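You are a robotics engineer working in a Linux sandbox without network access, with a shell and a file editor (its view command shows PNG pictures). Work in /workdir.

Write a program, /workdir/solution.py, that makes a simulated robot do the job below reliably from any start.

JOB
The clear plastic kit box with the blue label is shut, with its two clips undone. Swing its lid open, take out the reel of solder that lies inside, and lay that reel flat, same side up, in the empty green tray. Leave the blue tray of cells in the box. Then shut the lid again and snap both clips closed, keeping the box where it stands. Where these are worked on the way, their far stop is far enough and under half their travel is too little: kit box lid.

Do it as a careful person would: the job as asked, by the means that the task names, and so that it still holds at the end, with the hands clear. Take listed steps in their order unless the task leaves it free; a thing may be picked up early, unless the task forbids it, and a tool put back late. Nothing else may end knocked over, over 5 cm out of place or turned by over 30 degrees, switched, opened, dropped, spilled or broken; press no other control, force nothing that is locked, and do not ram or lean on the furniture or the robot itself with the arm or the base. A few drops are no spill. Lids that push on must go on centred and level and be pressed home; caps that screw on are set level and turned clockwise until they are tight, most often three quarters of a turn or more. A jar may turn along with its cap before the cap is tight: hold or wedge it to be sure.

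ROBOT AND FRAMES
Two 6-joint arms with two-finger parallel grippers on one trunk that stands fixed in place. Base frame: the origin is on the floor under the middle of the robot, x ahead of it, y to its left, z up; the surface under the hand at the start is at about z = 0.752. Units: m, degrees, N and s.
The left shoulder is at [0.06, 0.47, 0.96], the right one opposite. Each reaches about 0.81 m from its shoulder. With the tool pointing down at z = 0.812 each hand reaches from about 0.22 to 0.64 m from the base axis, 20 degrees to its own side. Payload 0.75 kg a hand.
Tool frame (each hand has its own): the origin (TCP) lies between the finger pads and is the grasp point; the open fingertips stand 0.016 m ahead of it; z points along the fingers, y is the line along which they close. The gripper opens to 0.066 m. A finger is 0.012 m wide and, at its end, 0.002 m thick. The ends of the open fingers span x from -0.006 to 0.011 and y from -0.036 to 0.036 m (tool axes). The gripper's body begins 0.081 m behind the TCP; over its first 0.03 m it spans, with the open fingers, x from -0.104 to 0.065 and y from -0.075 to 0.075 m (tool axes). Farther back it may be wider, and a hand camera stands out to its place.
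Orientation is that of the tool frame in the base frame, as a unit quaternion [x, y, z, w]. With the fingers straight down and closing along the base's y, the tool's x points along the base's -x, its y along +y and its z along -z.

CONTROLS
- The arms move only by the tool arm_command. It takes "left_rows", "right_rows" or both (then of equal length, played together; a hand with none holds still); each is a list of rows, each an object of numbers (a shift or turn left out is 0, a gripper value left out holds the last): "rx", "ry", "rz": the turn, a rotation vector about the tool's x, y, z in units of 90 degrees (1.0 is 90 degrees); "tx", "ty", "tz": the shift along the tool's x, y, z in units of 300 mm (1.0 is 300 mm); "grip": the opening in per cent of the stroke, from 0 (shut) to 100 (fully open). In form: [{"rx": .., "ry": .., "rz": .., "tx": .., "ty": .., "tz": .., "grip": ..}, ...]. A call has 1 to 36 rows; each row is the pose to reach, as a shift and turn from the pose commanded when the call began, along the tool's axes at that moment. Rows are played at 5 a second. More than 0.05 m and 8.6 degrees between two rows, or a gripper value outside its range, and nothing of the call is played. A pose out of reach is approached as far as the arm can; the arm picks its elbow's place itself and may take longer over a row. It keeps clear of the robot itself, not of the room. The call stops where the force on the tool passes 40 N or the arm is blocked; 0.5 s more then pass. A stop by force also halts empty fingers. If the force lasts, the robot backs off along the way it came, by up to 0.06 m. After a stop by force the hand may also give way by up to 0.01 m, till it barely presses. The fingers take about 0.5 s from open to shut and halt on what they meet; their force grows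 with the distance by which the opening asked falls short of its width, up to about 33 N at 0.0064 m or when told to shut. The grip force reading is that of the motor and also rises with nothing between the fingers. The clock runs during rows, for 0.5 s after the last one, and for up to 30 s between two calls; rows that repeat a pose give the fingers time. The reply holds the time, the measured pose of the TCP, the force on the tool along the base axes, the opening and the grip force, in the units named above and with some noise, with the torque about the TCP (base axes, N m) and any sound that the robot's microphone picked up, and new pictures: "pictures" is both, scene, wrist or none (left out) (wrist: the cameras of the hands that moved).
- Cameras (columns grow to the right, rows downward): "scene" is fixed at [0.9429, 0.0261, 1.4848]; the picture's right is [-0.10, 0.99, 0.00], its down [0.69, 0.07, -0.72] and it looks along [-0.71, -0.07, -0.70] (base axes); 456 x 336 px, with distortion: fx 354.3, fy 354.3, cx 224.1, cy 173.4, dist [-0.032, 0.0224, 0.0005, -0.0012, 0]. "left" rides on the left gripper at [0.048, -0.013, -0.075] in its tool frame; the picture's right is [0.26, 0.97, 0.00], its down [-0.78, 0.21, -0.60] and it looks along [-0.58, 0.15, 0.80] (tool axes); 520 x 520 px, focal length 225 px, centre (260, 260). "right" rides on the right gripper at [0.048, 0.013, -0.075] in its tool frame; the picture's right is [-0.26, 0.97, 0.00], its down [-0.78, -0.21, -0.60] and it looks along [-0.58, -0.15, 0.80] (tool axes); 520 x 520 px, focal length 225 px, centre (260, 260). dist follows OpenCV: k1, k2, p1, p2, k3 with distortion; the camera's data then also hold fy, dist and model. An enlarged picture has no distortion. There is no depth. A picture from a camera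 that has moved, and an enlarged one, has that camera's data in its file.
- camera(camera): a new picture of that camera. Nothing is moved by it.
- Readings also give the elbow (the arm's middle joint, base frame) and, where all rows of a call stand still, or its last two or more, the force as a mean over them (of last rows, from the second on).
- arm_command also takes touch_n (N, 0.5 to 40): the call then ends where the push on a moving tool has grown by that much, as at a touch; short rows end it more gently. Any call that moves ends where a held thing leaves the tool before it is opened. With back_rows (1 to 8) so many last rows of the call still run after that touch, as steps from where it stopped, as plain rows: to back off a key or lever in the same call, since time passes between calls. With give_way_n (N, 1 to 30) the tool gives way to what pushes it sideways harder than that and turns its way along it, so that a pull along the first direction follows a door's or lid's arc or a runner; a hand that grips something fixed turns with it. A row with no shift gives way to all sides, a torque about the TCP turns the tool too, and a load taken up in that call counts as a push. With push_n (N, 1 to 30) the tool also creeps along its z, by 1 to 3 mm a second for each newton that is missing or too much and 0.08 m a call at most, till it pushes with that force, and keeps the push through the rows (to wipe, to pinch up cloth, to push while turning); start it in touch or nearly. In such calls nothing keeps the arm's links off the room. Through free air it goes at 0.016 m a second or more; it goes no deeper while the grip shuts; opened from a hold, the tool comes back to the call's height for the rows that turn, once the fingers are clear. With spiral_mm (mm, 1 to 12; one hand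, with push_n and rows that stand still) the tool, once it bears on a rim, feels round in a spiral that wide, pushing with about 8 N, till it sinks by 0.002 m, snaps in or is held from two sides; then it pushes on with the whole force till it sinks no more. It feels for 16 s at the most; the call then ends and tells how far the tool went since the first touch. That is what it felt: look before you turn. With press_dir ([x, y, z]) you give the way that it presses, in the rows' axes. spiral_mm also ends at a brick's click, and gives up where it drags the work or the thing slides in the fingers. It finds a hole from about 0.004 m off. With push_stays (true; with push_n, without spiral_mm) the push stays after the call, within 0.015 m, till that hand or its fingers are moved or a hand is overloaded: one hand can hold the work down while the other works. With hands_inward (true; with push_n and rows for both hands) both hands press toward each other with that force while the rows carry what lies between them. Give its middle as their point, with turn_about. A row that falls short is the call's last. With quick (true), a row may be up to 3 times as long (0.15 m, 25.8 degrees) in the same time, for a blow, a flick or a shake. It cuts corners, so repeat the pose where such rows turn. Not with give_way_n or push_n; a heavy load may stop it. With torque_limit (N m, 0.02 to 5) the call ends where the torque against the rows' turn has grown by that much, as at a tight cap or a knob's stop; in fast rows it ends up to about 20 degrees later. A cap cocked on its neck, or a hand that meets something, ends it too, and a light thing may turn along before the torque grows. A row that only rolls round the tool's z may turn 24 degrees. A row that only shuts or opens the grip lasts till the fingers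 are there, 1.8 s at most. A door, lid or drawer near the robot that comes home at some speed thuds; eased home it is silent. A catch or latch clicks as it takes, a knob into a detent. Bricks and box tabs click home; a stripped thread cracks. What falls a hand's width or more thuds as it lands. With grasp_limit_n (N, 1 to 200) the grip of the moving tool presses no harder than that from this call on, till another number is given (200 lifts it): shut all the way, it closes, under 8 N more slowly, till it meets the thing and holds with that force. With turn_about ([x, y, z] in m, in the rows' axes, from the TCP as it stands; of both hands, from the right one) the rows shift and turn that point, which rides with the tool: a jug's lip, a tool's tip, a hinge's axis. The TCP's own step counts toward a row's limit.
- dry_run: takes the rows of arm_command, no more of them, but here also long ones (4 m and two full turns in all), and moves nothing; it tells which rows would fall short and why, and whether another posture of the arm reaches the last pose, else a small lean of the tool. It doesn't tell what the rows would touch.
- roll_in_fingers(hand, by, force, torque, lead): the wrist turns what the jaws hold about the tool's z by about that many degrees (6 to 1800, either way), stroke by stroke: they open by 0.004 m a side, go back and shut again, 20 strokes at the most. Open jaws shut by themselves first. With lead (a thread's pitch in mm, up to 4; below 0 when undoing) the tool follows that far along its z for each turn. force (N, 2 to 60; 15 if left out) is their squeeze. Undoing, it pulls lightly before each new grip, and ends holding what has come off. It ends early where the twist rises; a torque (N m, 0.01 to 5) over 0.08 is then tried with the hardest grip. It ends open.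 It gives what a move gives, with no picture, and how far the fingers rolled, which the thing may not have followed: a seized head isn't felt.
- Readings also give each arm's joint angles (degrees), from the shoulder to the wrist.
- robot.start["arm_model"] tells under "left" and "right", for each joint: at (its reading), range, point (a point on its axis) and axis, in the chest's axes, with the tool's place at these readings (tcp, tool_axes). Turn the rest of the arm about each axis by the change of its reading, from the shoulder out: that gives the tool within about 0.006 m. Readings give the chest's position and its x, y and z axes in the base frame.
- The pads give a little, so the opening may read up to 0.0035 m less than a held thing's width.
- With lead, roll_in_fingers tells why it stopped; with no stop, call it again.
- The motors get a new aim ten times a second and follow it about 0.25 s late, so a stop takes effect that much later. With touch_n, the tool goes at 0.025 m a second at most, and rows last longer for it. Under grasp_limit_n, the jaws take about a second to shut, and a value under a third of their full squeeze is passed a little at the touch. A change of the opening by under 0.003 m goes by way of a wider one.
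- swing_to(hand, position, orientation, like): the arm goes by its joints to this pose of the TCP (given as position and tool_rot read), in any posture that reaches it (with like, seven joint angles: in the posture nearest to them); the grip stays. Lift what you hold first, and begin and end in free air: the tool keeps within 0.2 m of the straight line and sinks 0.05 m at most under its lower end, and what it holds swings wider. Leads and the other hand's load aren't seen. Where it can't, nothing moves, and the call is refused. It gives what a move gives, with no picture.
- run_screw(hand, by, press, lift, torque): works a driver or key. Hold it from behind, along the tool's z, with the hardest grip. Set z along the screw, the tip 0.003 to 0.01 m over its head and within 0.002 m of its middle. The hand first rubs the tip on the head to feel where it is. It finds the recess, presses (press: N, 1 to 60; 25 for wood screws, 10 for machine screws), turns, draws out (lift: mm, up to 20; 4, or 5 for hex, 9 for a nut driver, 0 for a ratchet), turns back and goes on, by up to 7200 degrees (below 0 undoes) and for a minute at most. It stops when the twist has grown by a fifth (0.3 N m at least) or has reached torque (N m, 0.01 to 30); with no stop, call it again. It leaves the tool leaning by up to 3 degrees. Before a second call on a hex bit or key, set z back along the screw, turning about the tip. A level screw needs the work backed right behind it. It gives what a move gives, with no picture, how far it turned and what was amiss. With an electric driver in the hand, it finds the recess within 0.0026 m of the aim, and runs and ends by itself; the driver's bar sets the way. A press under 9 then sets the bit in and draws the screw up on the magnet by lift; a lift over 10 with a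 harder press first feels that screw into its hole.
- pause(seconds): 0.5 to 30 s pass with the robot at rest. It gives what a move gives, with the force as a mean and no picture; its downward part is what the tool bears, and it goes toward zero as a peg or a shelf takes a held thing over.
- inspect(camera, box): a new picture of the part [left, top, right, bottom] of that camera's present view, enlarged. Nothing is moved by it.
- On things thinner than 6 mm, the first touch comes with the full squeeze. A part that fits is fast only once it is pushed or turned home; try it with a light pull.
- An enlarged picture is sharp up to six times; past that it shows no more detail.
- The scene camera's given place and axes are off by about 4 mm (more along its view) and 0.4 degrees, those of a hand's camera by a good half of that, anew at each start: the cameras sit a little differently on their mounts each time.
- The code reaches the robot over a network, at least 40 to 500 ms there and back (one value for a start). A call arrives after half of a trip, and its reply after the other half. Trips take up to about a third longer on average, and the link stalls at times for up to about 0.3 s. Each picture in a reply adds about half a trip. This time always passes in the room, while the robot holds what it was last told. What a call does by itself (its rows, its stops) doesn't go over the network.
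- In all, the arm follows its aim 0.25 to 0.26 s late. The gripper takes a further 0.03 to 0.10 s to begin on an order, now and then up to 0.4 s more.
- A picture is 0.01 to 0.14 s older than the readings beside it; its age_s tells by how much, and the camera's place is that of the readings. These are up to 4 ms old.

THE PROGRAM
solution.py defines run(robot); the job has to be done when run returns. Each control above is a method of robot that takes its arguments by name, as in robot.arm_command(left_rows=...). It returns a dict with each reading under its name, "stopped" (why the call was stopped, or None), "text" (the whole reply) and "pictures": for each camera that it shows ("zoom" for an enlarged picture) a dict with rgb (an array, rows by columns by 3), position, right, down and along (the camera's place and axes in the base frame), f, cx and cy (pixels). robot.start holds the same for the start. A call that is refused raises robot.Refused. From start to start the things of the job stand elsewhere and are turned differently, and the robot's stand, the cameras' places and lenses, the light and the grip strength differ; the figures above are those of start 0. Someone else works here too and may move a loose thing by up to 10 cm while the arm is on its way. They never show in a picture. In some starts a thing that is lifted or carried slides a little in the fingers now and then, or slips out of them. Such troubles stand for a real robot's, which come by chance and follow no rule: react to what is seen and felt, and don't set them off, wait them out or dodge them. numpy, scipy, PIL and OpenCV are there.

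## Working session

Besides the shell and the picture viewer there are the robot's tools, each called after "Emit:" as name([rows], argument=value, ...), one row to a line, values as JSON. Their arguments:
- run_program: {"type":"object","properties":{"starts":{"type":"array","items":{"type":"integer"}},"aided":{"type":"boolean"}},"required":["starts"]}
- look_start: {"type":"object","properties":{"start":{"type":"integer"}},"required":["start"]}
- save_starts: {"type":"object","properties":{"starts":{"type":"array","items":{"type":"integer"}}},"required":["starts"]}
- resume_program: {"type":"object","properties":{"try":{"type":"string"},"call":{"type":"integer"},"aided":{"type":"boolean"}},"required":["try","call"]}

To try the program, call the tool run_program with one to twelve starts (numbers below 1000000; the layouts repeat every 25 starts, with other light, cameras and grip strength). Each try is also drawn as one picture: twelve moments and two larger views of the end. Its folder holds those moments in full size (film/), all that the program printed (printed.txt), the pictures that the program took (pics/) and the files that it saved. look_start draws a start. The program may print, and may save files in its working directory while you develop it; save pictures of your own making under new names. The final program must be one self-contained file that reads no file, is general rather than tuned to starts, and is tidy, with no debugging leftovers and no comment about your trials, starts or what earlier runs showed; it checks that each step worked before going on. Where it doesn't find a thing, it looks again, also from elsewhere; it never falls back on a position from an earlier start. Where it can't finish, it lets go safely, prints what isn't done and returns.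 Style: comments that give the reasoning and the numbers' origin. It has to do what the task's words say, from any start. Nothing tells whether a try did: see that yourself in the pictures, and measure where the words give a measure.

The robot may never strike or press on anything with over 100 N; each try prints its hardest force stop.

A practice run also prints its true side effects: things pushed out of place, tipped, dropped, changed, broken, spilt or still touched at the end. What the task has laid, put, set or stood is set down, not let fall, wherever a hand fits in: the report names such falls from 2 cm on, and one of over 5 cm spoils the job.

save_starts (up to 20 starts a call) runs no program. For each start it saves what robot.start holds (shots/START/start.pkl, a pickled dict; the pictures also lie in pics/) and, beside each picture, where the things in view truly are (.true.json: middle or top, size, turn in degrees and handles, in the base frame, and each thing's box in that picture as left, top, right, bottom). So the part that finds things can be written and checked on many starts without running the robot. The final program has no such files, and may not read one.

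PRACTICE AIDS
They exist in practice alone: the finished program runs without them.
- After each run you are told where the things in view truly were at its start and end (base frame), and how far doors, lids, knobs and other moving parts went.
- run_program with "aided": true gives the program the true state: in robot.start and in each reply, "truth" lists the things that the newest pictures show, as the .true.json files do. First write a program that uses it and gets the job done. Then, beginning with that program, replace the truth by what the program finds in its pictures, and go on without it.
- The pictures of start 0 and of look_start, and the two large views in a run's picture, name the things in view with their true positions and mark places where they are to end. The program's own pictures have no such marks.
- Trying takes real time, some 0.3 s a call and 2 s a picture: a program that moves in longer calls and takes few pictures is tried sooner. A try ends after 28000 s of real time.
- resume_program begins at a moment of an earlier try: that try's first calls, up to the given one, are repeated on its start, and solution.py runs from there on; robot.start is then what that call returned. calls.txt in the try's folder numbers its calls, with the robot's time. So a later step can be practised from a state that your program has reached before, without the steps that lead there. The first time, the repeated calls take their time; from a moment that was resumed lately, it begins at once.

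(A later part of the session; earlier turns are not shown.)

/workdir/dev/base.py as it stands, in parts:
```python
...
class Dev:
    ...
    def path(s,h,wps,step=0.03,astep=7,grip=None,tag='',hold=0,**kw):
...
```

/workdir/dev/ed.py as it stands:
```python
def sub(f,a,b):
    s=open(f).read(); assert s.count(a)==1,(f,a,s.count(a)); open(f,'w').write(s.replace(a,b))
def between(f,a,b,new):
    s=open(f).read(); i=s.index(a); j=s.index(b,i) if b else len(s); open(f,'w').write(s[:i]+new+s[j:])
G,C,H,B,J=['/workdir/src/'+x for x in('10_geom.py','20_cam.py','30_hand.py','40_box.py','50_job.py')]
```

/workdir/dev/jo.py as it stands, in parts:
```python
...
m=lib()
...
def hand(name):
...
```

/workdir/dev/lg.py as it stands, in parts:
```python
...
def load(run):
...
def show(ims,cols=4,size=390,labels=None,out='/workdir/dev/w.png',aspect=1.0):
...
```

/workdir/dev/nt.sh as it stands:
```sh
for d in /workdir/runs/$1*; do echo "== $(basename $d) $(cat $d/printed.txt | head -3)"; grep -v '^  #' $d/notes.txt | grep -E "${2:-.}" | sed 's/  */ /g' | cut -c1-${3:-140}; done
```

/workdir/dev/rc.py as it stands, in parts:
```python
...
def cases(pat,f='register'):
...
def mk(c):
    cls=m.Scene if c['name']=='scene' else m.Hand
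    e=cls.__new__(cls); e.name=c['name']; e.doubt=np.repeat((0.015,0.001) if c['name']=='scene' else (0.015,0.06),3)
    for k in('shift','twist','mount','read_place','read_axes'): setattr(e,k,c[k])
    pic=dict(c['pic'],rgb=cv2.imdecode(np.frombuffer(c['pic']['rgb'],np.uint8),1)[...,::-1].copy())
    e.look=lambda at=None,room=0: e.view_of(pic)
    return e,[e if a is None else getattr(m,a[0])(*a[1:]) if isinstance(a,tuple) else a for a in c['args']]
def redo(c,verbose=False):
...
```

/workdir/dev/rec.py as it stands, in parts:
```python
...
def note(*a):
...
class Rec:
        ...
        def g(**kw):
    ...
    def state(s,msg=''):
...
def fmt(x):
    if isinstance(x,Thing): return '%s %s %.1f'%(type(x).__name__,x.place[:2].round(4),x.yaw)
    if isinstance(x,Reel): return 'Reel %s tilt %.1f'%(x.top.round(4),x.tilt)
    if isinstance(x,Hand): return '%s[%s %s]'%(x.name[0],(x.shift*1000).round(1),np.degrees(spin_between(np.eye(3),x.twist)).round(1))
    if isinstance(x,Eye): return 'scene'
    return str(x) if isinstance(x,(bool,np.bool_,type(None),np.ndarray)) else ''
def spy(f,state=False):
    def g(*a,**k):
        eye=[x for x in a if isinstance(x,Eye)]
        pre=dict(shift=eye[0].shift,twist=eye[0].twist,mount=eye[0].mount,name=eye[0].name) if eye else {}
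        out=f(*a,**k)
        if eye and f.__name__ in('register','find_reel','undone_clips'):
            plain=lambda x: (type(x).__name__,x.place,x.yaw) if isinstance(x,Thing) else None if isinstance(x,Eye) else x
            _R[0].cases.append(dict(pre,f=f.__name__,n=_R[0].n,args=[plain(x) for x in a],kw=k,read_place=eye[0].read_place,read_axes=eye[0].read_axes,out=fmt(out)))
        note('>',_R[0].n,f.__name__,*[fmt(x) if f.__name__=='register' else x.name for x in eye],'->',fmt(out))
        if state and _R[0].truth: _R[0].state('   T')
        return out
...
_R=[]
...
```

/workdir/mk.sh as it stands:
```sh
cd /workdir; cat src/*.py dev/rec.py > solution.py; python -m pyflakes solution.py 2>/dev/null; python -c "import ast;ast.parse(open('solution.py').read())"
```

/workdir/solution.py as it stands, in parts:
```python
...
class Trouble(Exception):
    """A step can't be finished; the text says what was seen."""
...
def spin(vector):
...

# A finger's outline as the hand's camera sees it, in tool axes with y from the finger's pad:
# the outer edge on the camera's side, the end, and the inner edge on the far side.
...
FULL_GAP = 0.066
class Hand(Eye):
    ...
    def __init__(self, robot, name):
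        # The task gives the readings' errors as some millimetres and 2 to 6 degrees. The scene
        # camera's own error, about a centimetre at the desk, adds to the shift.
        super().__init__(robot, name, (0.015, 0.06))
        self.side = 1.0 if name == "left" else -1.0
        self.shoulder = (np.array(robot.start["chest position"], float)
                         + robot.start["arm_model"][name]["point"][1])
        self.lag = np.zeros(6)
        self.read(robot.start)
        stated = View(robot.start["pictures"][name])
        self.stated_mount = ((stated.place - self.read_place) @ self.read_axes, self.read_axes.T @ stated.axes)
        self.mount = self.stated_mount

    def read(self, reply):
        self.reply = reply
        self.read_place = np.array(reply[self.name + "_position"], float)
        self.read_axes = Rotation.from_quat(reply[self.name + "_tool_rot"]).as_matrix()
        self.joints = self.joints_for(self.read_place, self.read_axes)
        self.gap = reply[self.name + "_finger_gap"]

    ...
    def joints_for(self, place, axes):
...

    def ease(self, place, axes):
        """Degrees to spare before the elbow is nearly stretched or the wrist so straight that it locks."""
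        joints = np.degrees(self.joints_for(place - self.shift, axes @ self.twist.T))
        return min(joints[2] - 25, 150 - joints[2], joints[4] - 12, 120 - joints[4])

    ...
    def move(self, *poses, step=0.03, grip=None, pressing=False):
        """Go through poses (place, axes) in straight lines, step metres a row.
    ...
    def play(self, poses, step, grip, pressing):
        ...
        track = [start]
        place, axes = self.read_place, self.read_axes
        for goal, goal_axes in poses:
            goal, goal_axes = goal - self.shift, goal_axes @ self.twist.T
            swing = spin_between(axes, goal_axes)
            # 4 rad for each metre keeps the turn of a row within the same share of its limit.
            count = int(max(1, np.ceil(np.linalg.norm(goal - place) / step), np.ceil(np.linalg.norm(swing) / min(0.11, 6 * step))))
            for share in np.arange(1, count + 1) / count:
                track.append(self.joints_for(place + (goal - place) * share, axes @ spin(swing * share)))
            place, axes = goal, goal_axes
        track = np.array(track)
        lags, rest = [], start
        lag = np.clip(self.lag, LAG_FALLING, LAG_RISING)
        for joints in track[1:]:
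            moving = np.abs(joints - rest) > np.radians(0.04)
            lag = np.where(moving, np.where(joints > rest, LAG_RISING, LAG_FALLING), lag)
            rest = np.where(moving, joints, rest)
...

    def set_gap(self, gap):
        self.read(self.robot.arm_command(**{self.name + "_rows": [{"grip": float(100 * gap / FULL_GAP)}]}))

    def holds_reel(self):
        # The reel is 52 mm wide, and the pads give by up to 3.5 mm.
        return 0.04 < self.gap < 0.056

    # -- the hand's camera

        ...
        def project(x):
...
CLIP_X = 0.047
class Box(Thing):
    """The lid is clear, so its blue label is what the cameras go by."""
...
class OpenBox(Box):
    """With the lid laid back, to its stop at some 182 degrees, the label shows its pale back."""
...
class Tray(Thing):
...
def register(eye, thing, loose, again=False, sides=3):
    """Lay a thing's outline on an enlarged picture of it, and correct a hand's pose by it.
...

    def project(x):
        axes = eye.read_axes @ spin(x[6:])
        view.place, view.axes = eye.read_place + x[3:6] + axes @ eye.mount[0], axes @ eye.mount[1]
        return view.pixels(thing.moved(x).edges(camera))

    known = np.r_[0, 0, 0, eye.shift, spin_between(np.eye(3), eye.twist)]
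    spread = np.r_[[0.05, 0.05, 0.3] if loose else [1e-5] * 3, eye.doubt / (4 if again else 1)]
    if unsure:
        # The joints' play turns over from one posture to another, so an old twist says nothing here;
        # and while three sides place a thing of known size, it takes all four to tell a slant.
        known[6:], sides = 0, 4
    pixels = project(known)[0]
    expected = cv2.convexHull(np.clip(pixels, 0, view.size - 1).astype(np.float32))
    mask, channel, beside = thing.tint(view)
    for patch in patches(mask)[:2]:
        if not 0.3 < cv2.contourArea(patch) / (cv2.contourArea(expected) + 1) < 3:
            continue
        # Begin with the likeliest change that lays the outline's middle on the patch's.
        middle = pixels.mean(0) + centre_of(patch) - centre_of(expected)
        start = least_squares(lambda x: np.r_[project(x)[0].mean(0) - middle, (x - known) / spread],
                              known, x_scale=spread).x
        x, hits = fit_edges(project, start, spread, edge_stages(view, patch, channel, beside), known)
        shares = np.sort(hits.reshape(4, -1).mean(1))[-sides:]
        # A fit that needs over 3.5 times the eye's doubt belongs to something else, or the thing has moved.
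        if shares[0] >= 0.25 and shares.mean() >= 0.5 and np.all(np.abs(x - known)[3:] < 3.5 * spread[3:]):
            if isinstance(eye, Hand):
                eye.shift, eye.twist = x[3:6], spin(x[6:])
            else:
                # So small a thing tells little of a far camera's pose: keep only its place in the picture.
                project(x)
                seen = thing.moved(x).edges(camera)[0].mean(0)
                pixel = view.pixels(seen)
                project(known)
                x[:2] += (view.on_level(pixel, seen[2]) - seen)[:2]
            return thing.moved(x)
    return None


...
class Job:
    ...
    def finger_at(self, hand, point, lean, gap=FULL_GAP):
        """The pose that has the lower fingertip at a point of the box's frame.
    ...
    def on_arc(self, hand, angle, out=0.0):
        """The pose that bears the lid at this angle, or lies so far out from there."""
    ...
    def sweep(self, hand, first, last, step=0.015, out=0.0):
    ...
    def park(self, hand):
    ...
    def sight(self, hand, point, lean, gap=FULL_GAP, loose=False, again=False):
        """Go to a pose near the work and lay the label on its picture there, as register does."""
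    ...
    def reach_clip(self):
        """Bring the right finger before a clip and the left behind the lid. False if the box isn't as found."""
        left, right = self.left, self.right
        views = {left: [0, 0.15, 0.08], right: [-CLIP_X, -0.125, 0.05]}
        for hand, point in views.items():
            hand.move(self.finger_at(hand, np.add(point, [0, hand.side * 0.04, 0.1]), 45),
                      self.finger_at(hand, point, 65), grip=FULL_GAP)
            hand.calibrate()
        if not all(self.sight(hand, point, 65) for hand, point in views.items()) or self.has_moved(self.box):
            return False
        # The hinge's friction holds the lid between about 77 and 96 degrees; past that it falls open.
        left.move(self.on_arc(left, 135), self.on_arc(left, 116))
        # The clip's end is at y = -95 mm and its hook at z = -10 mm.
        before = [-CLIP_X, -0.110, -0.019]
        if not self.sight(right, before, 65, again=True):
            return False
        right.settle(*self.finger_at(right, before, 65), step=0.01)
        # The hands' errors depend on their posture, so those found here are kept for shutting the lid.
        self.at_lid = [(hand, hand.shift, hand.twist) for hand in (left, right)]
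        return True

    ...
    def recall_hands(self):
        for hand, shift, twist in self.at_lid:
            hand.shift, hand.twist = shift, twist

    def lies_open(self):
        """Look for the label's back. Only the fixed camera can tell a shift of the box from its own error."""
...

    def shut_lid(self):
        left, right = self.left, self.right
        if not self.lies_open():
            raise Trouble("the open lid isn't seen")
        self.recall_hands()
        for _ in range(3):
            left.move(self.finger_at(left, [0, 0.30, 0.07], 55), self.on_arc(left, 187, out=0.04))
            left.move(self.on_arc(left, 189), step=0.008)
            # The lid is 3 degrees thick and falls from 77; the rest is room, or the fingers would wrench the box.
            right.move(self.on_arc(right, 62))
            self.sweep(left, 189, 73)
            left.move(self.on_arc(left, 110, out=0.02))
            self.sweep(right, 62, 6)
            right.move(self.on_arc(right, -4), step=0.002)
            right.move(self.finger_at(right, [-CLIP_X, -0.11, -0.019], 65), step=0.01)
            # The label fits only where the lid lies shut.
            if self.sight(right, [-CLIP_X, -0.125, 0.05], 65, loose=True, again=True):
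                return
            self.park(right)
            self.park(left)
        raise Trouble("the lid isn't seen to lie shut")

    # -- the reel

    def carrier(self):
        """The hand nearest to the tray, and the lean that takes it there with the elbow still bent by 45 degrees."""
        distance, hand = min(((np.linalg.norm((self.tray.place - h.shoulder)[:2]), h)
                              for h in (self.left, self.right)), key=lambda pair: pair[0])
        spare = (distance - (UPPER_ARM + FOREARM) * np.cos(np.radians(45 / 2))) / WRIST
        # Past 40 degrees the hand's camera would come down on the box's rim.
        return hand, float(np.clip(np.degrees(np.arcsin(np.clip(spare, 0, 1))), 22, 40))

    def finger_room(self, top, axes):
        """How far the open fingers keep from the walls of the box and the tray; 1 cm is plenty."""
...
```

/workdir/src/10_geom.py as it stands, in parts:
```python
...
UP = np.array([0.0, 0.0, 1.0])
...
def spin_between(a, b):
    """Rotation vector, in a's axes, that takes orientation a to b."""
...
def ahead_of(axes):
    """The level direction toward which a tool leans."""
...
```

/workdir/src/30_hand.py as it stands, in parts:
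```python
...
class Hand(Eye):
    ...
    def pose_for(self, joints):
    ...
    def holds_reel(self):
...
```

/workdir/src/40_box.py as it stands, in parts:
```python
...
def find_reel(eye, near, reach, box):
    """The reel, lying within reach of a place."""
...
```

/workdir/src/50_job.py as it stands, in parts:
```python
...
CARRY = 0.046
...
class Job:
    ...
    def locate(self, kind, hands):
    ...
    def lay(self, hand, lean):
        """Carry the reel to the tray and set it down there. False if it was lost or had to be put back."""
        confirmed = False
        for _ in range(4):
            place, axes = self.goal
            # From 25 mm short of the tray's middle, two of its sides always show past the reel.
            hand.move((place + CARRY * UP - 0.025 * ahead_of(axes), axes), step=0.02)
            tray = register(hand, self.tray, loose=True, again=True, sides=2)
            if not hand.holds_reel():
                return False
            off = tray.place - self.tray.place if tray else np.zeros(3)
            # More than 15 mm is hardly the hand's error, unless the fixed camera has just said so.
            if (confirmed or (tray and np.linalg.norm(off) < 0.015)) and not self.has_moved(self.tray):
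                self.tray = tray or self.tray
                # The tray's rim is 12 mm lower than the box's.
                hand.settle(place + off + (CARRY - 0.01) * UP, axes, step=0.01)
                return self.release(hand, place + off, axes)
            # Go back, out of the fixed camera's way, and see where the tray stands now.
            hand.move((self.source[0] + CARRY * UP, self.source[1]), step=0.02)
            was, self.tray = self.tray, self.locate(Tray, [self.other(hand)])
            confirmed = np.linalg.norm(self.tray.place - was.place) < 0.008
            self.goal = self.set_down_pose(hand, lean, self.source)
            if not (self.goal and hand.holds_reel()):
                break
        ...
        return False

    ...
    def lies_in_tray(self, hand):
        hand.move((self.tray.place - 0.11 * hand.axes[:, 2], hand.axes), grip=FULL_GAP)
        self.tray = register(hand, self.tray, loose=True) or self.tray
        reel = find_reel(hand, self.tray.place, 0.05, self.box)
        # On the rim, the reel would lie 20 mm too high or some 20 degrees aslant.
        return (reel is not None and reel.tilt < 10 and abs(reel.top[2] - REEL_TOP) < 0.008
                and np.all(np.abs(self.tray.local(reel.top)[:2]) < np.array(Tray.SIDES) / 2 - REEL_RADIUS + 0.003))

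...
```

```bash
cd /workdir; cat > dev/jo2.py <<'EOF'
import sys; sys.path.insert(0,'/workdir/dev')
from jo import *
np.set_printoptions(linewidth=200,suppress=True,precision=2)
S=[]
for run in('020_start20','020_start4','020_start7'):
    D=pickle.load(open(f'runs/{run}/cal.pkl','rb'))
    for name in('left','right'):
        h=hand(name); S.append((h,[x for x in D if x['hand']==name],run))
W=np.r_[[1/0.0015]*3,[1/0.004]*3]
def grav(h,q):
    # torque of unit masses at elbow, wrist, hand
    def pts(q):
        p,A=h.pose_for(q); w=p-0.2*A[:,2]; up=m.Rotation.from_euler('ZY',q[:2]).as_matrix()[:,0]
        return np.array([(0.3059*up)[2],w[2],(w+0.1*A[:,2])[2]])
    return -np.array([(pts(q+1e-5*np.eye(6)[k])-pts(q))/1e-5 for k in range(6)])@[0.8,0.7,0.7]*9.8
def fit(use):
    n=len(S)
    def pred(h,d,e,g):
        q=d['q']+e[:6]
        if 'sag' in use: q=q+g[:6]*d['tau']
        if 'play' in use: q=q+g[6:12]*np.tanh(d['tau']/0.05)
        if 'dir' in use: q=q+g[12:18]*np.sign(d['q']-d['q0'])
        p,A=h.pose_for(q); return p+e[6:9]*('base' in use)+A@e[9:12]*('tool' in use),A
    def res(x):
        out=[x[-18:]/0.05]
        for i,(h,ds,_) in enumerate(S):
            e=x[12*i:12*i+12]; out+=[e/np.r_[[0.05]*6,[0.02]*3,[0.003]*3]]
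            for d in ds:
                p,A=pred(h,d,e,x[-18:]); out.append(W*np.r_[p-d['place']-d['shift'],m.spin_between(A,d['axes']@d['twist'])])
        return np.concatenate(out)
    r=least_squares(res,np.zeros(12*n+18),max_nfev=6); print(use,'rms',np.sqrt((r.fun**2).mean()).round(3),'g',np.degrees(r.x[-18:]))
    for i,(h,ds,run) in enumerate(S):
        e=r.x[12*i:12*i+12]; print('   ',run,h.name,np.degrees(e[:6]),(e[6:]*1000).round(1))
for h,ds,_ in S:
    for d in ds: d['tau']=grav(h,d['q'])
for use in(['base'],['base','tool'],['base','tool','sag'],['base','tool','sag','play','dir']): fit(use)
EOF
time python3 dev/jo2.py
```

```text
['base'] rms 0.926 g [-0. -0.  0.  0. -0. -0.  0.  0. -0.  0.  0.  0.  0.  0.  0. -0.  0. -0.]
    020_start20 left [-2.24 -0.52  1.53  6.34  3.5  -5.3 ] [ 22.1 -12.4  -2.8   0.    0.    0. ]
    020_start20 right [ 0.76 -0.86  1.44 -0.35  0.23  0.07] [14.3  4.4 -3.9  0.   0.   0. ]
    020_start4 left [ 0.25 -0.56  0.88 -3.05 -0.25 -2.36] [ 9.3 -0.3 -1.5  0.  -0.   0. ]
    020_start4 right [ 0.75 -0.58  1.33 -1.48  0.37 -0.3 ] [10.2  3.9 -3.1  0.   0.   0. ]
    020_start7 left [-1.13 -0.54  0.99  3.12 -0.92  1.01] [ 2.7 -8.9 -5.8  0.  -0.   0. ]
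    020_start7 right [ 0.68 -0.49  0.72  0.26 -0.7  -2.29] [ 9.8 -1.5 -1.4 -0.   0.  -0. ]
['base', 'tool'] rms 0.763 g [-0.  0. -0. -0.  0. -0. -0. -0.  0.  0.  0. -0.  0.  0.  0. -0. -0.  0.]
    020_start20 left [-2.26  0.51  0.52  6.34  3.45 -5.31] [18.2 -7.   3.1 -1.2 -0.1  5. ]
    020_start20 right [ 0.71 -0.03  0.7  -0.35  0.08  0.05] [10.8 -0.6  3.1 -1.8 -0.   5. ]
    020_start4 left [ 0.24 -0.07  0.4  -3.05 -0.27 -2.37] [ 7.6  2.8  0.6 -1.1 -0.8  1.9]
    020_start4 right [ 0.72 -0.01  0.81 -1.48  0.27 -0.32] [ 7.8  0.5  1.5 -1.4 -0.1  3.3]
    020_start7 left [-1.14  0.65 -0.16  3.12 -1.    1.  ] [-0.4 -3.5  1.4 -1.7 -0.3  3.7]
    020_start7 right [ 0.71  0.49 -0.17  0.27 -0.81 -2.26] [ 5.8 -7.6  5.2 -2.4  0.8  4.9]
['base', 'tool', 'sag'] rms 0.748 g [-0.   -0.02  0.13  0.29  0.03 -0.   -0.   -0.   -0.   -0.   -0.   -0.    0.    0.   -0.   -0.   -0.    0.  ]
    020_start20 left [-2.26  0.64  0.1   6.34  3.42 -5.32] [18.3 -7.1  3.3 -1.3 -0.1  5.1]
    020_start20 right [ 0.71  0.14  0.23 -0.39  0.06  0.06] [10.8 -0.5  3.4 -1.8 -0.   5.3]
    020_start4 left [ 0.23  0.06 -0.03 -3.05 -0.3  -2.37] [ 7.8  2.7  0.9 -1.1 -0.9  2.1]
    020_start4 right [ 0.72  0.17  0.34 -1.52  0.25 -0.31] [ 7.8  0.6  1.8 -1.4 -0.1  3.6]
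    020_start7 left [-1.15  0.84 -0.65  3.12 -1.01  0.99] [-0.3 -3.5  1.8 -1.8 -0.3  4. ]
    020_start7 right [ 0.72  0.64 -0.64  0.25 -0.83 -2.25] [ 5.8 -7.6  5.5 -2.5  0.8  5.1]
['base', 'tool', 'sag', 'play', 'dir'] rms 0.745 g [ 0.   -0.02  0.13  0.06  0.31  0.   -0.    0.37 -0.11  0.07 -0.06  0.    0.    0.   -0.01 -0.   -0.   -0.  ]
    020_start20 left [-2.25  0.27  0.2   6.34  3.43 -5.31] [18.3 -7.1  3.3 -1.3 -0.1  5.1]
    020_start20 right [ 0.7  -0.18  0.29 -0.38  0.06  0.04] [10.7 -0.7  3.6 -1.9 -0.   5.4]
    020_start4 left [ 0.24 -0.31  0.08 -3.05 -0.29 -2.37] [ 7.8  2.7  0.9 -1.1 -0.8  2. ]
    020_start4 right [ 0.71 -0.17  0.41 -1.51  0.25 -0.32] [ 7.7  0.5  1.9 -1.5 -0.1  3.6]
    020_start7 left [-1.15  0.5  -0.56  3.12 -1.02  0.98] [-0.3 -3.4  1.8 -1.8 -0.3  4. ]
    020_start7 right [ 0.71  0.27 -0.53  0.26 -0.81 -2.26] [ 5.8 -7.5  5.5 -2.5  0.8  5.1]
real	0m30.846s
user	0m32.532s
sys	0m0.096s
```

```bash
cd /workdir; cat > dev/x2.py <<'EOF'
import sys; sys.path.insert(0,'/workdir/dev')
from ed import *
sub(H,'''# A finger's outline as''','''# How far each joint's zero may be off (the task's 2 to 6 degrees lie mostly in the wrist), and
# how far the shoulder may stand from where the scene camera has it.
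JOINT_DOUBT = np.r_[np.radians([1.2, 0.6, 0.8, 3.5, 3.0, 3.5]), 0.015, 0.015, 0.008]

# A finger's outline as''')
sub(H,'''        self.lag = np.zeros(6)
        self.read(robot.start)''','''        self.lag, self.zeros = np.zeros(6), np.zeros(6)
        self.sightings = []                 # joints as read, with the true place and axes
        self.read(robot.start)''')
between(H,'''        self.read_place = np.array(reply''','''        self.gap = reply''','''        self.joints = self.joints_for(np.array(reply[self.name + "_position"], float),
                                      Rotation.from_quat(reply[self.name + "_tool_rot"]).as_matrix())
        self.read_place, self.read_axes = self.pose_for(self.joints + self.zeros)
''')
sub(H,'''    def ease(self, place, axes):''','''    def learn(self):
        """Take the present pose as seen, and find the joints' zeros that explain all the sightings so far.

        A hand's error changes by centimetres from one posture to another; its joints' errors don't.
        """
        self.sightings.append((self.joints, self.place, self.axes))

        def costs(x):
            # A sighting is good to about 2.5 mm and 0.3 degrees.
            misses = [x / JOINT_DOUBT]
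            for joints, place, axes in self.sightings:
                model = self.pose_for(joints + x[:6])
                misses += [(model[0] + x[6:] - place) / 0.0025, spin_between(model[1], axes) / 0.005]
            return np.concatenate(misses)

        self.zeros = least_squares(costs, np.zeros(9), x_scale=JOINT_DOUBT).x[:6]
        self.go_by(self.sightings[-1])

    def go_by(self, sighting):
        """Set shift and twist so that the arm's model is exact at this sighting."""
        joints, place, axes = sighting
        model = self.pose_for(joints + self.zeros)
        self.shift, self.twist = place - model[0], model[1].T @ axes
        self.read(self.reply)

    def ease(self, place, axes):''')
sub(H,'''np.degrees(self.joints_for(place - self.shift, axes @ self.twist.T))''','''np.degrees(self.joints_for(place - self.shift, axes @ self.twist.T) - self.zeros)''')
sub(H,'''                track.append(self.joints_for(place + (goal - place) * share, axes @ spin(swing * share)))''','''                track.append(self.joints_for(place + (goal - place) * share, axes @ spin(swing * share)) - self.zeros)''')
between(H,'''    def set_gap(''','''    def holds_reel''','''    def set_gap(self, gap):
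        for _ in range(3):
            self.read(self.robot.arm_command(**{self.name + "_rows": [{"grip": float(100 * gap / FULL_GAP)}]}))
            if not self.reply["stopped"]:
                return
            self.lag = np.zeros(6)

''')
between(B,'''    if unsure:
''','''    pixels = project(known)''','''    # Three sides place a thing of known size, but it takes all four to tell a camera's slant as well.
    sides = 4 if unsure else sides
''')
sub(B,'''                eye.shift, eye.twist = x[3:6], spin(x[6:])
''','''                eye.shift, eye.twist = x[3:6], spin(x[6:])
                if not loose:
                    eye.learn()
''')
sub(J,'''        # The hands' errors depend on their posture, so those found here are kept for shutting the lid.
        self.at_lid = [(hand, hand.shift, hand.twist) for hand in (left, right)]
''','''        self.at_lid = [(hand, hand.sightings[-1]) for hand in (left, right)]
''')
sub(J,'''        for hand, shift, twist in self.at_lid:
            hand.shift, hand.twist = shift, twist
''','''        for hand, sighting in self.at_lid:
            hand.go_by(sighting)
''')
between(J,'''    def shut_lid(''','''    # -- the reel''','''    def shut_lid(self):
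        left, right = self.left, self.right
        if not self.lies_open():
            raise Trouble("the open lid isn't seen")
        self.recall_hands()
        # At 189 degrees the finger is midway between the lid and the desk; should it miss, it goes lower.
        for low in (189, 192, 194):
            left.move(self.finger_at(left, [0, 0.30, 0.07], 55), self.on_arc(left, low - 2, out=0.04))
            left.move(self.on_arc(left, low), step=0.008)
            # The lid is 3 degrees thick and falls from 77; the rest is room, or the fingers would wrench the box.
            right.move(self.on_arc(right, 62))
            self.sweep(left, low, 73)
            left.move(self.on_arc(left, 110, out=0.02))
            # Without the lid on it, the right finger would come down inside the box.
            opened = register(self.scene, OpenBox(self.box.place, self.box.yaw), loose=True)
            if opened:
                self.box = Box(opened.place, opened.yaw)
                continue
            self.sweep(right, 62, 6)
            right.move(self.on_arc(right, -4), step=0.002)
            right.move(self.finger_at(right, [-CLIP_X, -0.11, -0.019], 65), step=0.01)
            # The label fits only where the lid lies shut.
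            if self.sight(right, [-CLIP_X, -0.125, 0.05], 65, loose=True, again=True):
                return
            self.park(right)
            self.park(left)
            shut = register(self.scene, self.box, loose=True)
            if shut:
                self.box = shut
                return
        raise Trouble("the lid isn't seen to lie shut")

''')
sub('/workdir/dev/rec.py',"""np.degrees(spin_between(np.eye(3),x.twist)).round(1))""","""np.degrees(x.zeros).round(1))""")
sub('/workdir/dev/rec.py',"""        out=f(*a,**k)
""","""        if eye: p0,a0,rp,ra=eye[0].place,eye[0].axes,None,None
        out=f(*a,**k)
        if eye and isinstance(eye[0],Hand) and f.__name__=='register' and out:
            note('  surprise',eye[0].name[0],(1000*(eye[0].place-p0-out.place+a[1].place)).round(0),np.degrees(spin_between(a0,eye[0].axes)).round(1),k)
        if eye and isinstance(eye[0],Hand): rp,ra=eye[0].pose_for(eye[0].joints+pre['zeros'])
        elif eye: rp,ra=eye[0].read_place,eye[0].read_axes
""")
sub('/workdir/dev/rec.py',"""name=eye[0].name) if eye""","""name=eye[0].name,zeros=getattr(eye[0],'zeros',None)) if eye""")
sub('/workdir/dev/rec.py',"""read_place=eye[0].read_place,read_axes=eye[0].read_axes""","""read_place=rp,read_axes=ra""")
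sub('/workdir/dev/rc.py',"""    e.look=lambda""","""    e.learn=lambda:None
    e.look=lambda""")
EOF
python3 dev/x2.py; cat > dev/hook2.py <<'EOF'
_ll=Job.lift_lid
def _ll2(self):
    Job.lift_lid=_ll
    _ll(self); self.park(self.right)
    self.sweep(self.left,116,91,step=0.006); self.sweep(self.left,91,116)
    _R[0].state('UPRIGHT')
Job.lift_lid=_ll2
EOF
cat src/*.py dev/rec.py dev/hook2.py > solution.py
```

```text
(no output)
```

Emit:
run_program(starts=[20,4], aided=true)

```text
start 20: the program ran to its end; ended at 215 s after 155 calls; force stops 0; side effects: none; picture: runs/021_start20/film.png
truly, at the start (base frame, m): kit box lid middle [0.324, 0.108, 0.791], turned to -0.0 degrees (shut 0.0, open 186.0); reel of solder middle [0.36, 0.1, 0.766], turned -90.0 degrees; parts tray top [0.663, 0.127, 0.754], turned -29.0 degrees; right kit box clip middle [0.372, 0.017, 0.787], turned to 80.0 degrees (shut 0.0, open 80.0); fresh alkaline cell middle [0.275, 0.057, 0.761], turned 0.0 degrees; fresh alkaline cell middle [0.275, 0.074, 0.761], turned 0.0 degrees; fresh alkaline cell middle [0.275, 0.091, 0.761], turned 0.0 degrees; fresh alkaline cell middle [0.275, 0.108, 0.761], turned 0.0 degrees; clear kit box middle [0.325, 0.109, 0.769], turned 0.0 degrees; tray of fresh cells middle [0.275, 0.1, 0.76], turned 0.0 degrees; fresh alkaline cell middle [0.275, 0.125, 0.761], turned 0.0 degrees; fresh alkaline cell middle [0.275, 0.142, 0.761], turned 0.0 degrees; yellow wire reel middle [0.33, 0.25, 0.763], turned -90.0 degrees; sealed controller board pack middle [0.486, -0.159, 0.76], turned 0.0 degrees; sealed character display pack middle [0.429, -0.264, 0.761], turned 0.0 degrees; ultrasonic sensor middle [0.496, -0.209,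 0.759], turned -103.0 degrees
truly, at the end (base frame, m): kit box lid middle [0.325, 0.108, 0.791], turned to -0.0 degrees (shut 0.0, open 186.0); reel of solder middle [0.664, 0.126, 0.767], turned -39.0 degrees; parts tray top [0.663, 0.127, 0.754], turned -29.0 degrees; right kit box clip middle [0.372, 0.024, 0.781], turned to 0.0 degrees (shut 0.0, open 80.0); left kit box clip middle [0.278, 0.024, 0.779], turned to -0.0 degrees (shut 0.0, open 80.0); yellow wire reel middle [0.33, 0.25, 0.763], turned -90.0 degrees; sealed controller board pack middle [0.486, -0.159, 0.76], turned 0.0 degrees; fresh alkaline cell middle [0.275, 0.057, 0.761], turned 0.0 degrees; sealed character display pack middle [0.429, -0.264, 0.761], turned 0.0 degrees; fresh alkaline cell middle [0.275, 0.142, 0.761], turned 0.0 degrees; fresh alkaline cell middle [0.275, 0.074, 0.761], turned 0.0 degrees; ultrasonic sensor middle [0.496, -0.209, 0.759], turned -103.0 degrees; fresh alkaline cell middle [0.275, 0.125, 0.761], turned 0.0 degrees; fresh alkaline cell middle [0.275, 0.091, 0.761], turned 0.0 degrees; clear kit box middle [0.325, 0.108, 0.769], turned 0.0 degrees; sealed diode pack middle [0.503, -0.249, 0.758], turned 0.0 degrees
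truly, parts that move: kit box lid turns from 0 (shut) to 186 (open) degrees: -0 at the start, -0 to 181.5 on the way, -0 at the end; right kit box clip turns from 0 (shut) to 80 (open) degrees: 80 at the start, 0 to 80 on the way, 0 at the end; left kit box clip turns from 0 (shut) to 80 (open) degrees: 80 at the start, -0 to 80 on the way, -0 at the end; ctrl key slides from 0 (shut) to 4 (open) mm: -0 at the start, -0 to -0 on the way, -0 at the end; shift key slides from 0 (shut) to 4 (open) mm: -0 at the start, -0 to -0 on the way, -0 at the end; fn key slides from 0 (shut) to 4 (open) mm: -0 at the start, -0 to -0 on the way, -0 at the end; caps key slides from 0 (shut) to 4 (open) mm: -0 at the start, -0 to -0 on the way, -0 at the end; tab key slides from 0 (shut) to 4 (open) mm: -0 at the start, -0 to -0 on the way, -0 at the end

start 4: the program ran to its end; ended at 257 s after 149 calls; force stops 0; side effects: none; picture: runs/021_start4/film.png
truly, at the start (base frame, m): kit box lid middle [0.324, 0.108, 0.791], turned to -0.0 degrees (shut 0.0, open 186.0); reel of solder middle [0.36, 0.1, 0.766], turned -90.0 degrees; parts tray top [0.609, 0.189, 0.754], turned -80.0 degrees; right kit box clip middle [0.372, 0.017, 0.787], turned to 80.0 degrees (shut 0.0, open 80.0); left kit box clip middle [0.278, 0.017, 0.786], turned to 80.0 degrees (shut 0.0, open 80.0); fresh alkaline cell middle [0.275, 0.057, 0.761], turned 0.0 degrees; fresh alkaline cell middle [0.275, 0.074, 0.761], turned 0.0 degrees; clear kit box middle [0.325, 0.108, 0.769], turned 0.0 degrees; sealed controller board pack middle [0.486, -0.159, 0.76], turned 0.0 degrees; fresh alkaline cell middle [0.275, 0.091, 0.761], turned 0.0 degrees; tray of fresh cells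 middle [0.275, 0.1, 0.76], turned 0.0 degrees; fresh alkaline cell middle [0.275, 0.108, 0.761], turned 0.0 degrees; fresh alkaline cell middle [0.275, 0.125, 0.761], turned 0.0 degrees; ultrasonic sensor middle [0.496, -0.209, 0.759], turned -103.0 degrees; fresh alkaline cell middle [0.275, 0.142, 0.761], turned 0.0 degrees; sealed character display pack middle [0.429, -0.265, 0.761], turned 0.0 degrees
truly, at the end (base frame, m): kit box lid middle [0.326, 0.107, 0.791], turned to -0.0 degrees (shut 0.0, open 186.0); reel of solder middle [0.608, 0.19, 0.767], turned -95.0 degrees; parts tray top [0.609, 0.189, 0.754], turned -80.0 degrees; right kit box clip middle [0.373, 0.023, 0.781], turned to -0.0 degrees (shut 0.0, open 80.0); left kit box clip middle [0.279, 0.023, 0.779], turned to 0.0 degrees (shut 0.0, open 80.0); yellow wire reel middle [0.33, 0.25, 0.763], turned -90.0 degrees; sealed controller board pack middle [0.486, -0.159, 0.76], turned 0.0 degrees; fresh alkaline cell middle [0.276, 0.056, 0.761], turned 0.0 degrees; fresh alkaline cell middle [0.276, 0.073, 0.761], turned 0.0 degrees; sealed character display pack middle [0.429, -0.265, 0.761], turned 0.0 degrees; fresh alkaline cell middle [0.276, 0.141, 0.761], turned 0.0 degrees; ultrasonic sensor middle [0.496, -0.209, 0.759], turned -103.0 degrees; fresh alkaline cell middle [0.276, 0.09, 0.761], turned 0.0 degrees; clear kit box middle [0.326, 0.107, 0.769], turned 0.0 degrees; fresh alkaline cell middle [0.276, 0.124, 0.761], turned 0.0 degrees; tray of fresh cells middle [0.276, 0.099, 0.76], turned 0.0 degrees
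truly, parts that move: kit box lid turns from 0 (shut) to 186 (open) degrees: -0 at the start, -0 to 181.5 on the way, -0 at the end; right kit box clip turns from 0 (shut) to 80 (open) degrees: 80 at the start, -0 to 80 on the way, -0 at the end; left kit box clip turns from 0 (shut) to 80 (open) degrees: 80 at the start, 0 to 80 on the way, 0 at the end; ctrl key slides from 0 (shut) to 4 (open) mm: -0 at the start, -0 to -0 on the way, -0 at the end; fn key slides from 0 (shut) to 4 (open) mm: -0 at the start, -0 to -0 on the way, -0 at the end; shift key slides from 0 (shut) to 4 (open) mm: -0 at the start, -0 to -0 on the way, -0 at the end; caps key slides from 0 (shut) to 4 (open) mm: -0 at the start, -0 to -0 on the way, -0 at the end; tab key slides from 0 (shut) to 4 (open) mm: -0 at the start, -0 to -0 on the way, -0 at the end
```

```bash
cd /workdir; sh dev/nt.sh 021 'surprise|UPR|find_reel|^!' 110 | grep -v click; grep -E 'lower_lid/sweep|tip_lid' runs/021_start20/notes.txt | grep '^  #' | sed 's/  */ /g' | awk '{print $1,$2,$3,$(NF-2)}'
```

```text
== 021_start20 
 surprise l [-16. -35. -8.] [-1.2 9. -2.2] {}
 surprise r [ 4. -14. -3.] [ 0.2 1.1 -0.4] {}
 surprise r [-0. 0. 0.] [ 0.1 -0.1 0. ] {}
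UPRIGHT lid 88.6 [80.0, 80.0] box [0.325, 0.109] 0.0 reel [0.36, 0.1, 0.766] 1
 surprise l [-4. 3. 8.] [-0.2 0.1 0.9] {'loose': False}
> 71 find_reel left -> Reel [0.3595 0.0817 0.7824] tilt 0.6
> 74 find_reel left -> Reel [0.3598 0.0816 0.7823] tilt 0.4
> 77 find_reel left -> Reel [0.3602 0.0808 0.7832] tilt 0.4
 surprise l [ 0. 1. -2.] [-0.1 -0.3 -0.1] {'loose': True}
> 104 find_reel left -> Reel [0.6637 0.1088 0.781 ] tilt 0.7
 surprise r [ 2. -1. -1.] [0.1 0.1 0. ] {}
 surprise l [-2. -0. -1.] [-0.5 0.2 0.1] {}
 surprise r [-2. 0. 2.] [-0.1 0.5 -0.6] {}
 surprise r [-0. 0. -0.] [ 0. -0.1 -0. ] {}
 surprise r [ 2. -2. -1.] [0.3 0.4 0.1] {}
== 021_start4 
 surprise l [11. 4. -0.] [ 1.6 -2.3 -4.1] {}
 surprise r [-5. 6. -5.] [ 0.5 2.2 -1. ] {}
 surprise r [-0. 1. -0.] [ 0.2 -0.3 -0.2] {}
UPRIGHT lid 88.1 [80.0, 80.0] box [0.325, 0.108] 0.0 reel [0.36, 0.1, 0.766] 1
 surprise l [ 2. -2. 5.] [ 0.2 -0.4 0.1] {'loose': False}
> 73 find_reel left -> Reel [0.3617 0.1027 0.7759] tilt 1.8
> 76 find_reel left -> Reel [0.3614 0.1017 0.7769] tilt 1.1
> 79 find_reel left -> Reel [0.3616 0.1012 0.7769] tilt 1.1
 surprise l [-1. 0. 0.] [-0.1 -0.2 -0.1] {'loose': True, 'again': True, 'sides': 2}
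 surprise l [-1. -0. -1.] [ 0.1 0.2 -0. ] {'loose': True}
> 98 find_reel left -> Reel [0.6091 0.189 0.7785] tilt 0.6
! 109 shut_lid/move thud 
 surprise r [-3. -1. -2.] [0.1 0. 0. ] {}
 surprise l [-0. 0. 0.] [-0.5 0.2 0.6] {}
 surprise r [-2. -0. 0.] [-0. 0.3 -0.1] {}
 surprise r [-0. 1. 0.] [-0.1 -0.4 -0. ] {}
 surprise r [ 2. -1. -0.] [0.3 0.5 0. ] {}
#28 open_lid/lower_lid/sweep/move l [88.6,
#29 open_lid/lower_lid/sweep/move l [88.6,
#51 open_lid/tip_lid/move l [88.6,
#52 open_lid/tip_lid/move r [88.6,
#53 open_lid/tip_lid/sweep/move r [100.9,
#54 open_lid/tip_lid/sweep/move r [112.4,
#56 open_lid/lower_lid/sweep/move l [174.1,
#57 open_lid/lower_lid/sweep/move l [181.5,
```

```bash
cd /workdir; grep -E 'shut_lid' runs/021_start4/notes.txt | sed 's/  */ /g' | cut -c1-170; grep -E 'shut_lid/(sweep/)?move' runs/021_start20/notes.txt | sed 's/  */ /g' | awk '{print $1,$2,$3,$(NF-2)}' | tr '\n' ';'; python3 dev/rc.py '021*' | grep -v lies_open; python3 - <<'EOF'
import sys; sys.path.insert(0,'/workdir/dev')
from rc import *
C=[c for c in cases('021*') if c['out']=='None' and 'lay' in c['tag']]
show([redo(c)[2] for c in C],cols=3,size=400)
EOF
```

```text
 #102 shut_lid/move l t 171.4 n 9 [0.3161, 0.3765, 0.8] F [-6.5, -1.2, 6.0] gap 0.0658 q [135 64 69 -80] [181.5, 80.0, 80.0]
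 #103 shut_lid/move l t 173.5 n 6 [0.3104, 0.3377, 0.7994] F [7.0, 3.2, -11.4] gap 0.0658 q [137 72 67 -82] [181.5, 80.0, 80.0]
 #104 shut_lid/move r t 176.2 n 9 [0.2813, 0.0932, 0.9693] F [-5.6, -10.7, 5.1] gap 0.0659 q [102 138 45 -60] [181.5, 80.0, 80.0]
 #105 shut_lid/sweep/move l t 182.1 n 25 [0.3113, 0.1542, 0.9617] F [-8.7, 5.7, 4.7] gap 0.0658 q [135 104 72 -62] [60.1, 80.0, 80.0]
 #106 shut_lid/move l t 184.0 n 5 [0.3119, 0.2548, 0.9794] F [10.6, -2.5, -7.8] gap 0.0658 q [140 87 84 -59] [60.3, 80.0, 80.0]
 #108 shut_lid/sweep/move r t 188.2 n 13 [0.2839, 0.0178, 0.8433] F [-4.8, -9.8, 5.6] gap 0.0659 q [115 136 50 -69] [7.9, 80.0, 80.0]
 #109 shut_lid/move r t 192.5 n 17 [0.2858, 0.0187, 0.8129] F [-5.3, -10.2, 5.4] gap 0.0659 q [113 134 43 -67] [-0.0, 80.0, 80.0]
! 109 shut_lid/move thud 
 #110 shut_lid/move r t 194.2 n 4 [0.2821, -0.0077, 0.8099] F [6.0, 9.0, -11.7] gap 0.0659 q [118 134 46 -70] [-0.0, 80.0, 80.0]
 #111 shut_lid/sight/move r t 195.9 n 4 [0.2853, -0.0199, 0.8835] F [6.6, 9.4, -9.9] gap 0.0659 q [122 124 41 -59] [-0.0, 80.0, 80.0]
> 113 shut_lid -> None
#108 shut_lid/move l [181.5,;#109 shut_lid/move l [181.5,;#110 shut_lid/move r [181.5,;#111 shut_lid/sweep/move l [59.9,;#112 shut_lid/move l [60.1,;#114 shut_lid/sweep/move r [8.5,;#115 shut_lid/move r [-0.0,;#116 shut_lid/move r [-0.0,;021_start20 37 left ies_open/search/register/look/look None
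021_start20 41 left ies_open/search/register/look/look None
021_start20 50 scene open_lid/register/look None [0.88 0.   0.04 1.  ] [-0.1 -1.2 -0.   0.   0.4 -1.4  0.1 -0.   0. ]
021_start20 85 left move_reel/lay/register/look/look None [0.38 0.04 0.   0.  ] [-1.2  0.6 -0.   0.1 -0.   0.1 -0.  -0.   0. ] [0.08 0.04 0.96 0.  ] [-0.1  0.1 -0.   0.  -0.   0.1  0.1 -0.  -0.1]
021_start20 91 left move_reel/lay/register/look/look None [0.62 0.04 0.29 0.  ] [-0.3  0.1 -0.   0.  -0.   0.2  0.  -0.  -0. ] [0.   0.08 0.71 0.  ] [-0.6  0.4 -0.   0.  -0.   0.1  0.5 -0.3 -0.4]
021_start20 113 scene shut_lid/register/look None
021_start4 39 left ies_open/search/register/look/look None
021_start4 43 left ies_open/search/register/look/look None
021_start4 52 scene open_lid/register/look None [0.04 0.17 0.12 0.04] [-1.1  0.8 -1.   0.3 -0.2  0.7  0.   0.  -0. ] [0.62 0.04 0.08 0.79] [-0.2 -0.4  0.   0.1  0.1 -0.4  0.   0.  -0. ]
021_start4 107 scene shut_lid/register/look None
```

View /workdir/dev/w.png

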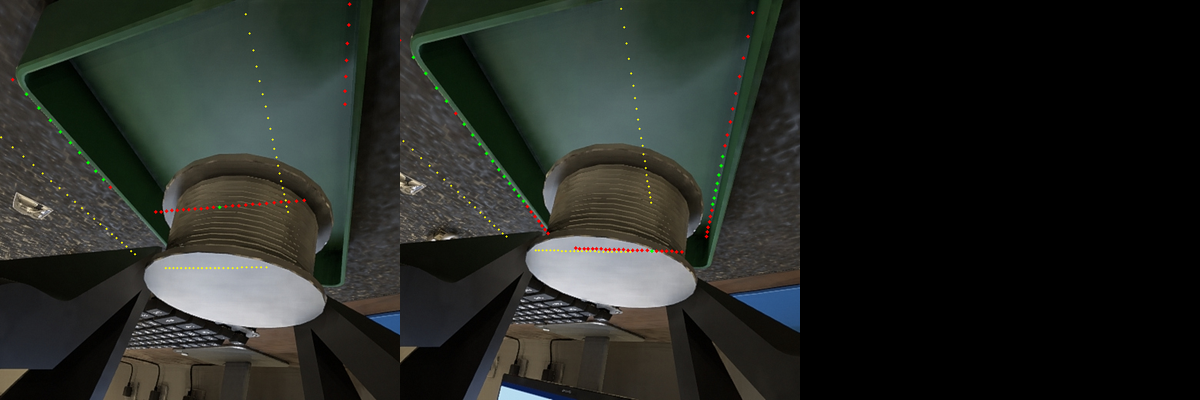

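```bash
cd /workdir; cat > dev/x2.py <<'EOF'
import sys; sys.path.insert(0,'/workdir/dev')
from ed import *
between(J,'''            # From 25 mm short of the tray's middle''','''                self.tray = tray or self.tray''','''            # From 25 mm short of the tray's middle, two of its sides show past the reel to the hand as well.
            hand.move((place + CARRY * UP - 0.025 * ahead_of(axes), axes), step=0.02)
            tray = (register(self.scene, self.tray, loose=True)
                    or register(hand, self.tray, loose=True, again=True, sides=2))
            if not hand.holds_reel():
                return False
            off = tray.place - self.tray.place if tray else np.zeros(3)
            if (tray or confirmed) and np.linalg.norm(off) < 0.012:
''')
sub(J,'''        self.tray = register(hand, self.tray, loose=True) or self.tray
        reel = find_reel(hand, self.tray.place, 0.05, self.box)
''','''        reel = find_reel(hand, self.tray.place, 0.05, self.box)
        self.tray = register(hand, self.tray, loose=True) or self.locate(Tray, [hand])
''')
EOF
python3 dev/x2.py; grep -l 'shut_lid.* thud' runs/01[4-9]*/notes.txt runs/02*/notes.txt; for d in runs/01[4789]* runs/021*; do echo -n "$(basename $d): "; grep -E '#.*shut_lid/(sweep/)?move r' $d/notes.txt | sed -n 2,2p | sed 's/  */ /g' | awk '{printf "%s ", $(NF-2)}';  grep -E '#.*(swing_open|lift_lid)/move r' $d/notes.txt | sed -n 1,1p | sed 's/  */ /g' | awk '{printf "%s", $(NF-2)}'; echo; done | grep '\['; python3 - <<'EOF'
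import sys; sys.path.insert(0,'/workdir/dev')
from lg import *
log=pickle.load(open('runs/021_start4/log.pkl','rb'))
for t,r in log[1:]:
    if r['_call'][0] in(109,): print(r['heard'],[l for l in r['text'].split('\n') if 'thud' in l]); print([(round(x['tx']*300,1),round(x['ty']*300,1),round(x['tz']*300,1)) for x in r['_call'][2]['right_rows']])
EOF
```

```text
runs/014_start17/notes.txt
runs/021_start4/notes.txt
014_start17: [5.9, [4.9,
014_start3: [8.0, [5.1,
014_start8: [8.0, [6.0,
017_start11: [7.9, [5.5,
017_start18: [7.5, [4.9,
017_start2: [8.6, [6.0,
017_start6: [6.0,
018_start10: [7.8, [5.7,
018_start11: [8.0, [5.0,
018_start20: [4.9,
018_start4: [7.8, [4.7,
018_start6: [7.9, [5.5,
018_start7: [7.5, [4.8,
019_start11: [7.7, [5.5,
019_start20: [181.3, [4.4,
019_start4: [7.4, 
021_start20: [8.5, [3.9,
021_start4: [7.9, [4.1,
thud ['heard: thud']
[(0.0, 0.0, 0.0), (-0.1, -1.8, 0.6), (-0.1, -3.6, 1.3), (-0.2, -5.4, 1.9), (-0.2, -7.2, 2.6), (-0.3, -9.0, 3.2), (-0.3, -10.8, 3.8), (-0.4, -12.5, 4.5), (-0.5, -14.3, 5.1), (-0.5, -16.1, 5.8), (-0.6, -17.9, 6.4), (-0.6, -19.7, 7.0), (-0.7, -21.5, 7.7), (-0.7, -23.3, 8.3), (-0.8, -25.1, 8.9), (-0.8, -26.9, 9.6), (-0.9, -28.7, 10.2)]
```

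```bash
cd /workdir; sh mk.sh
```

```text
(no output)
```

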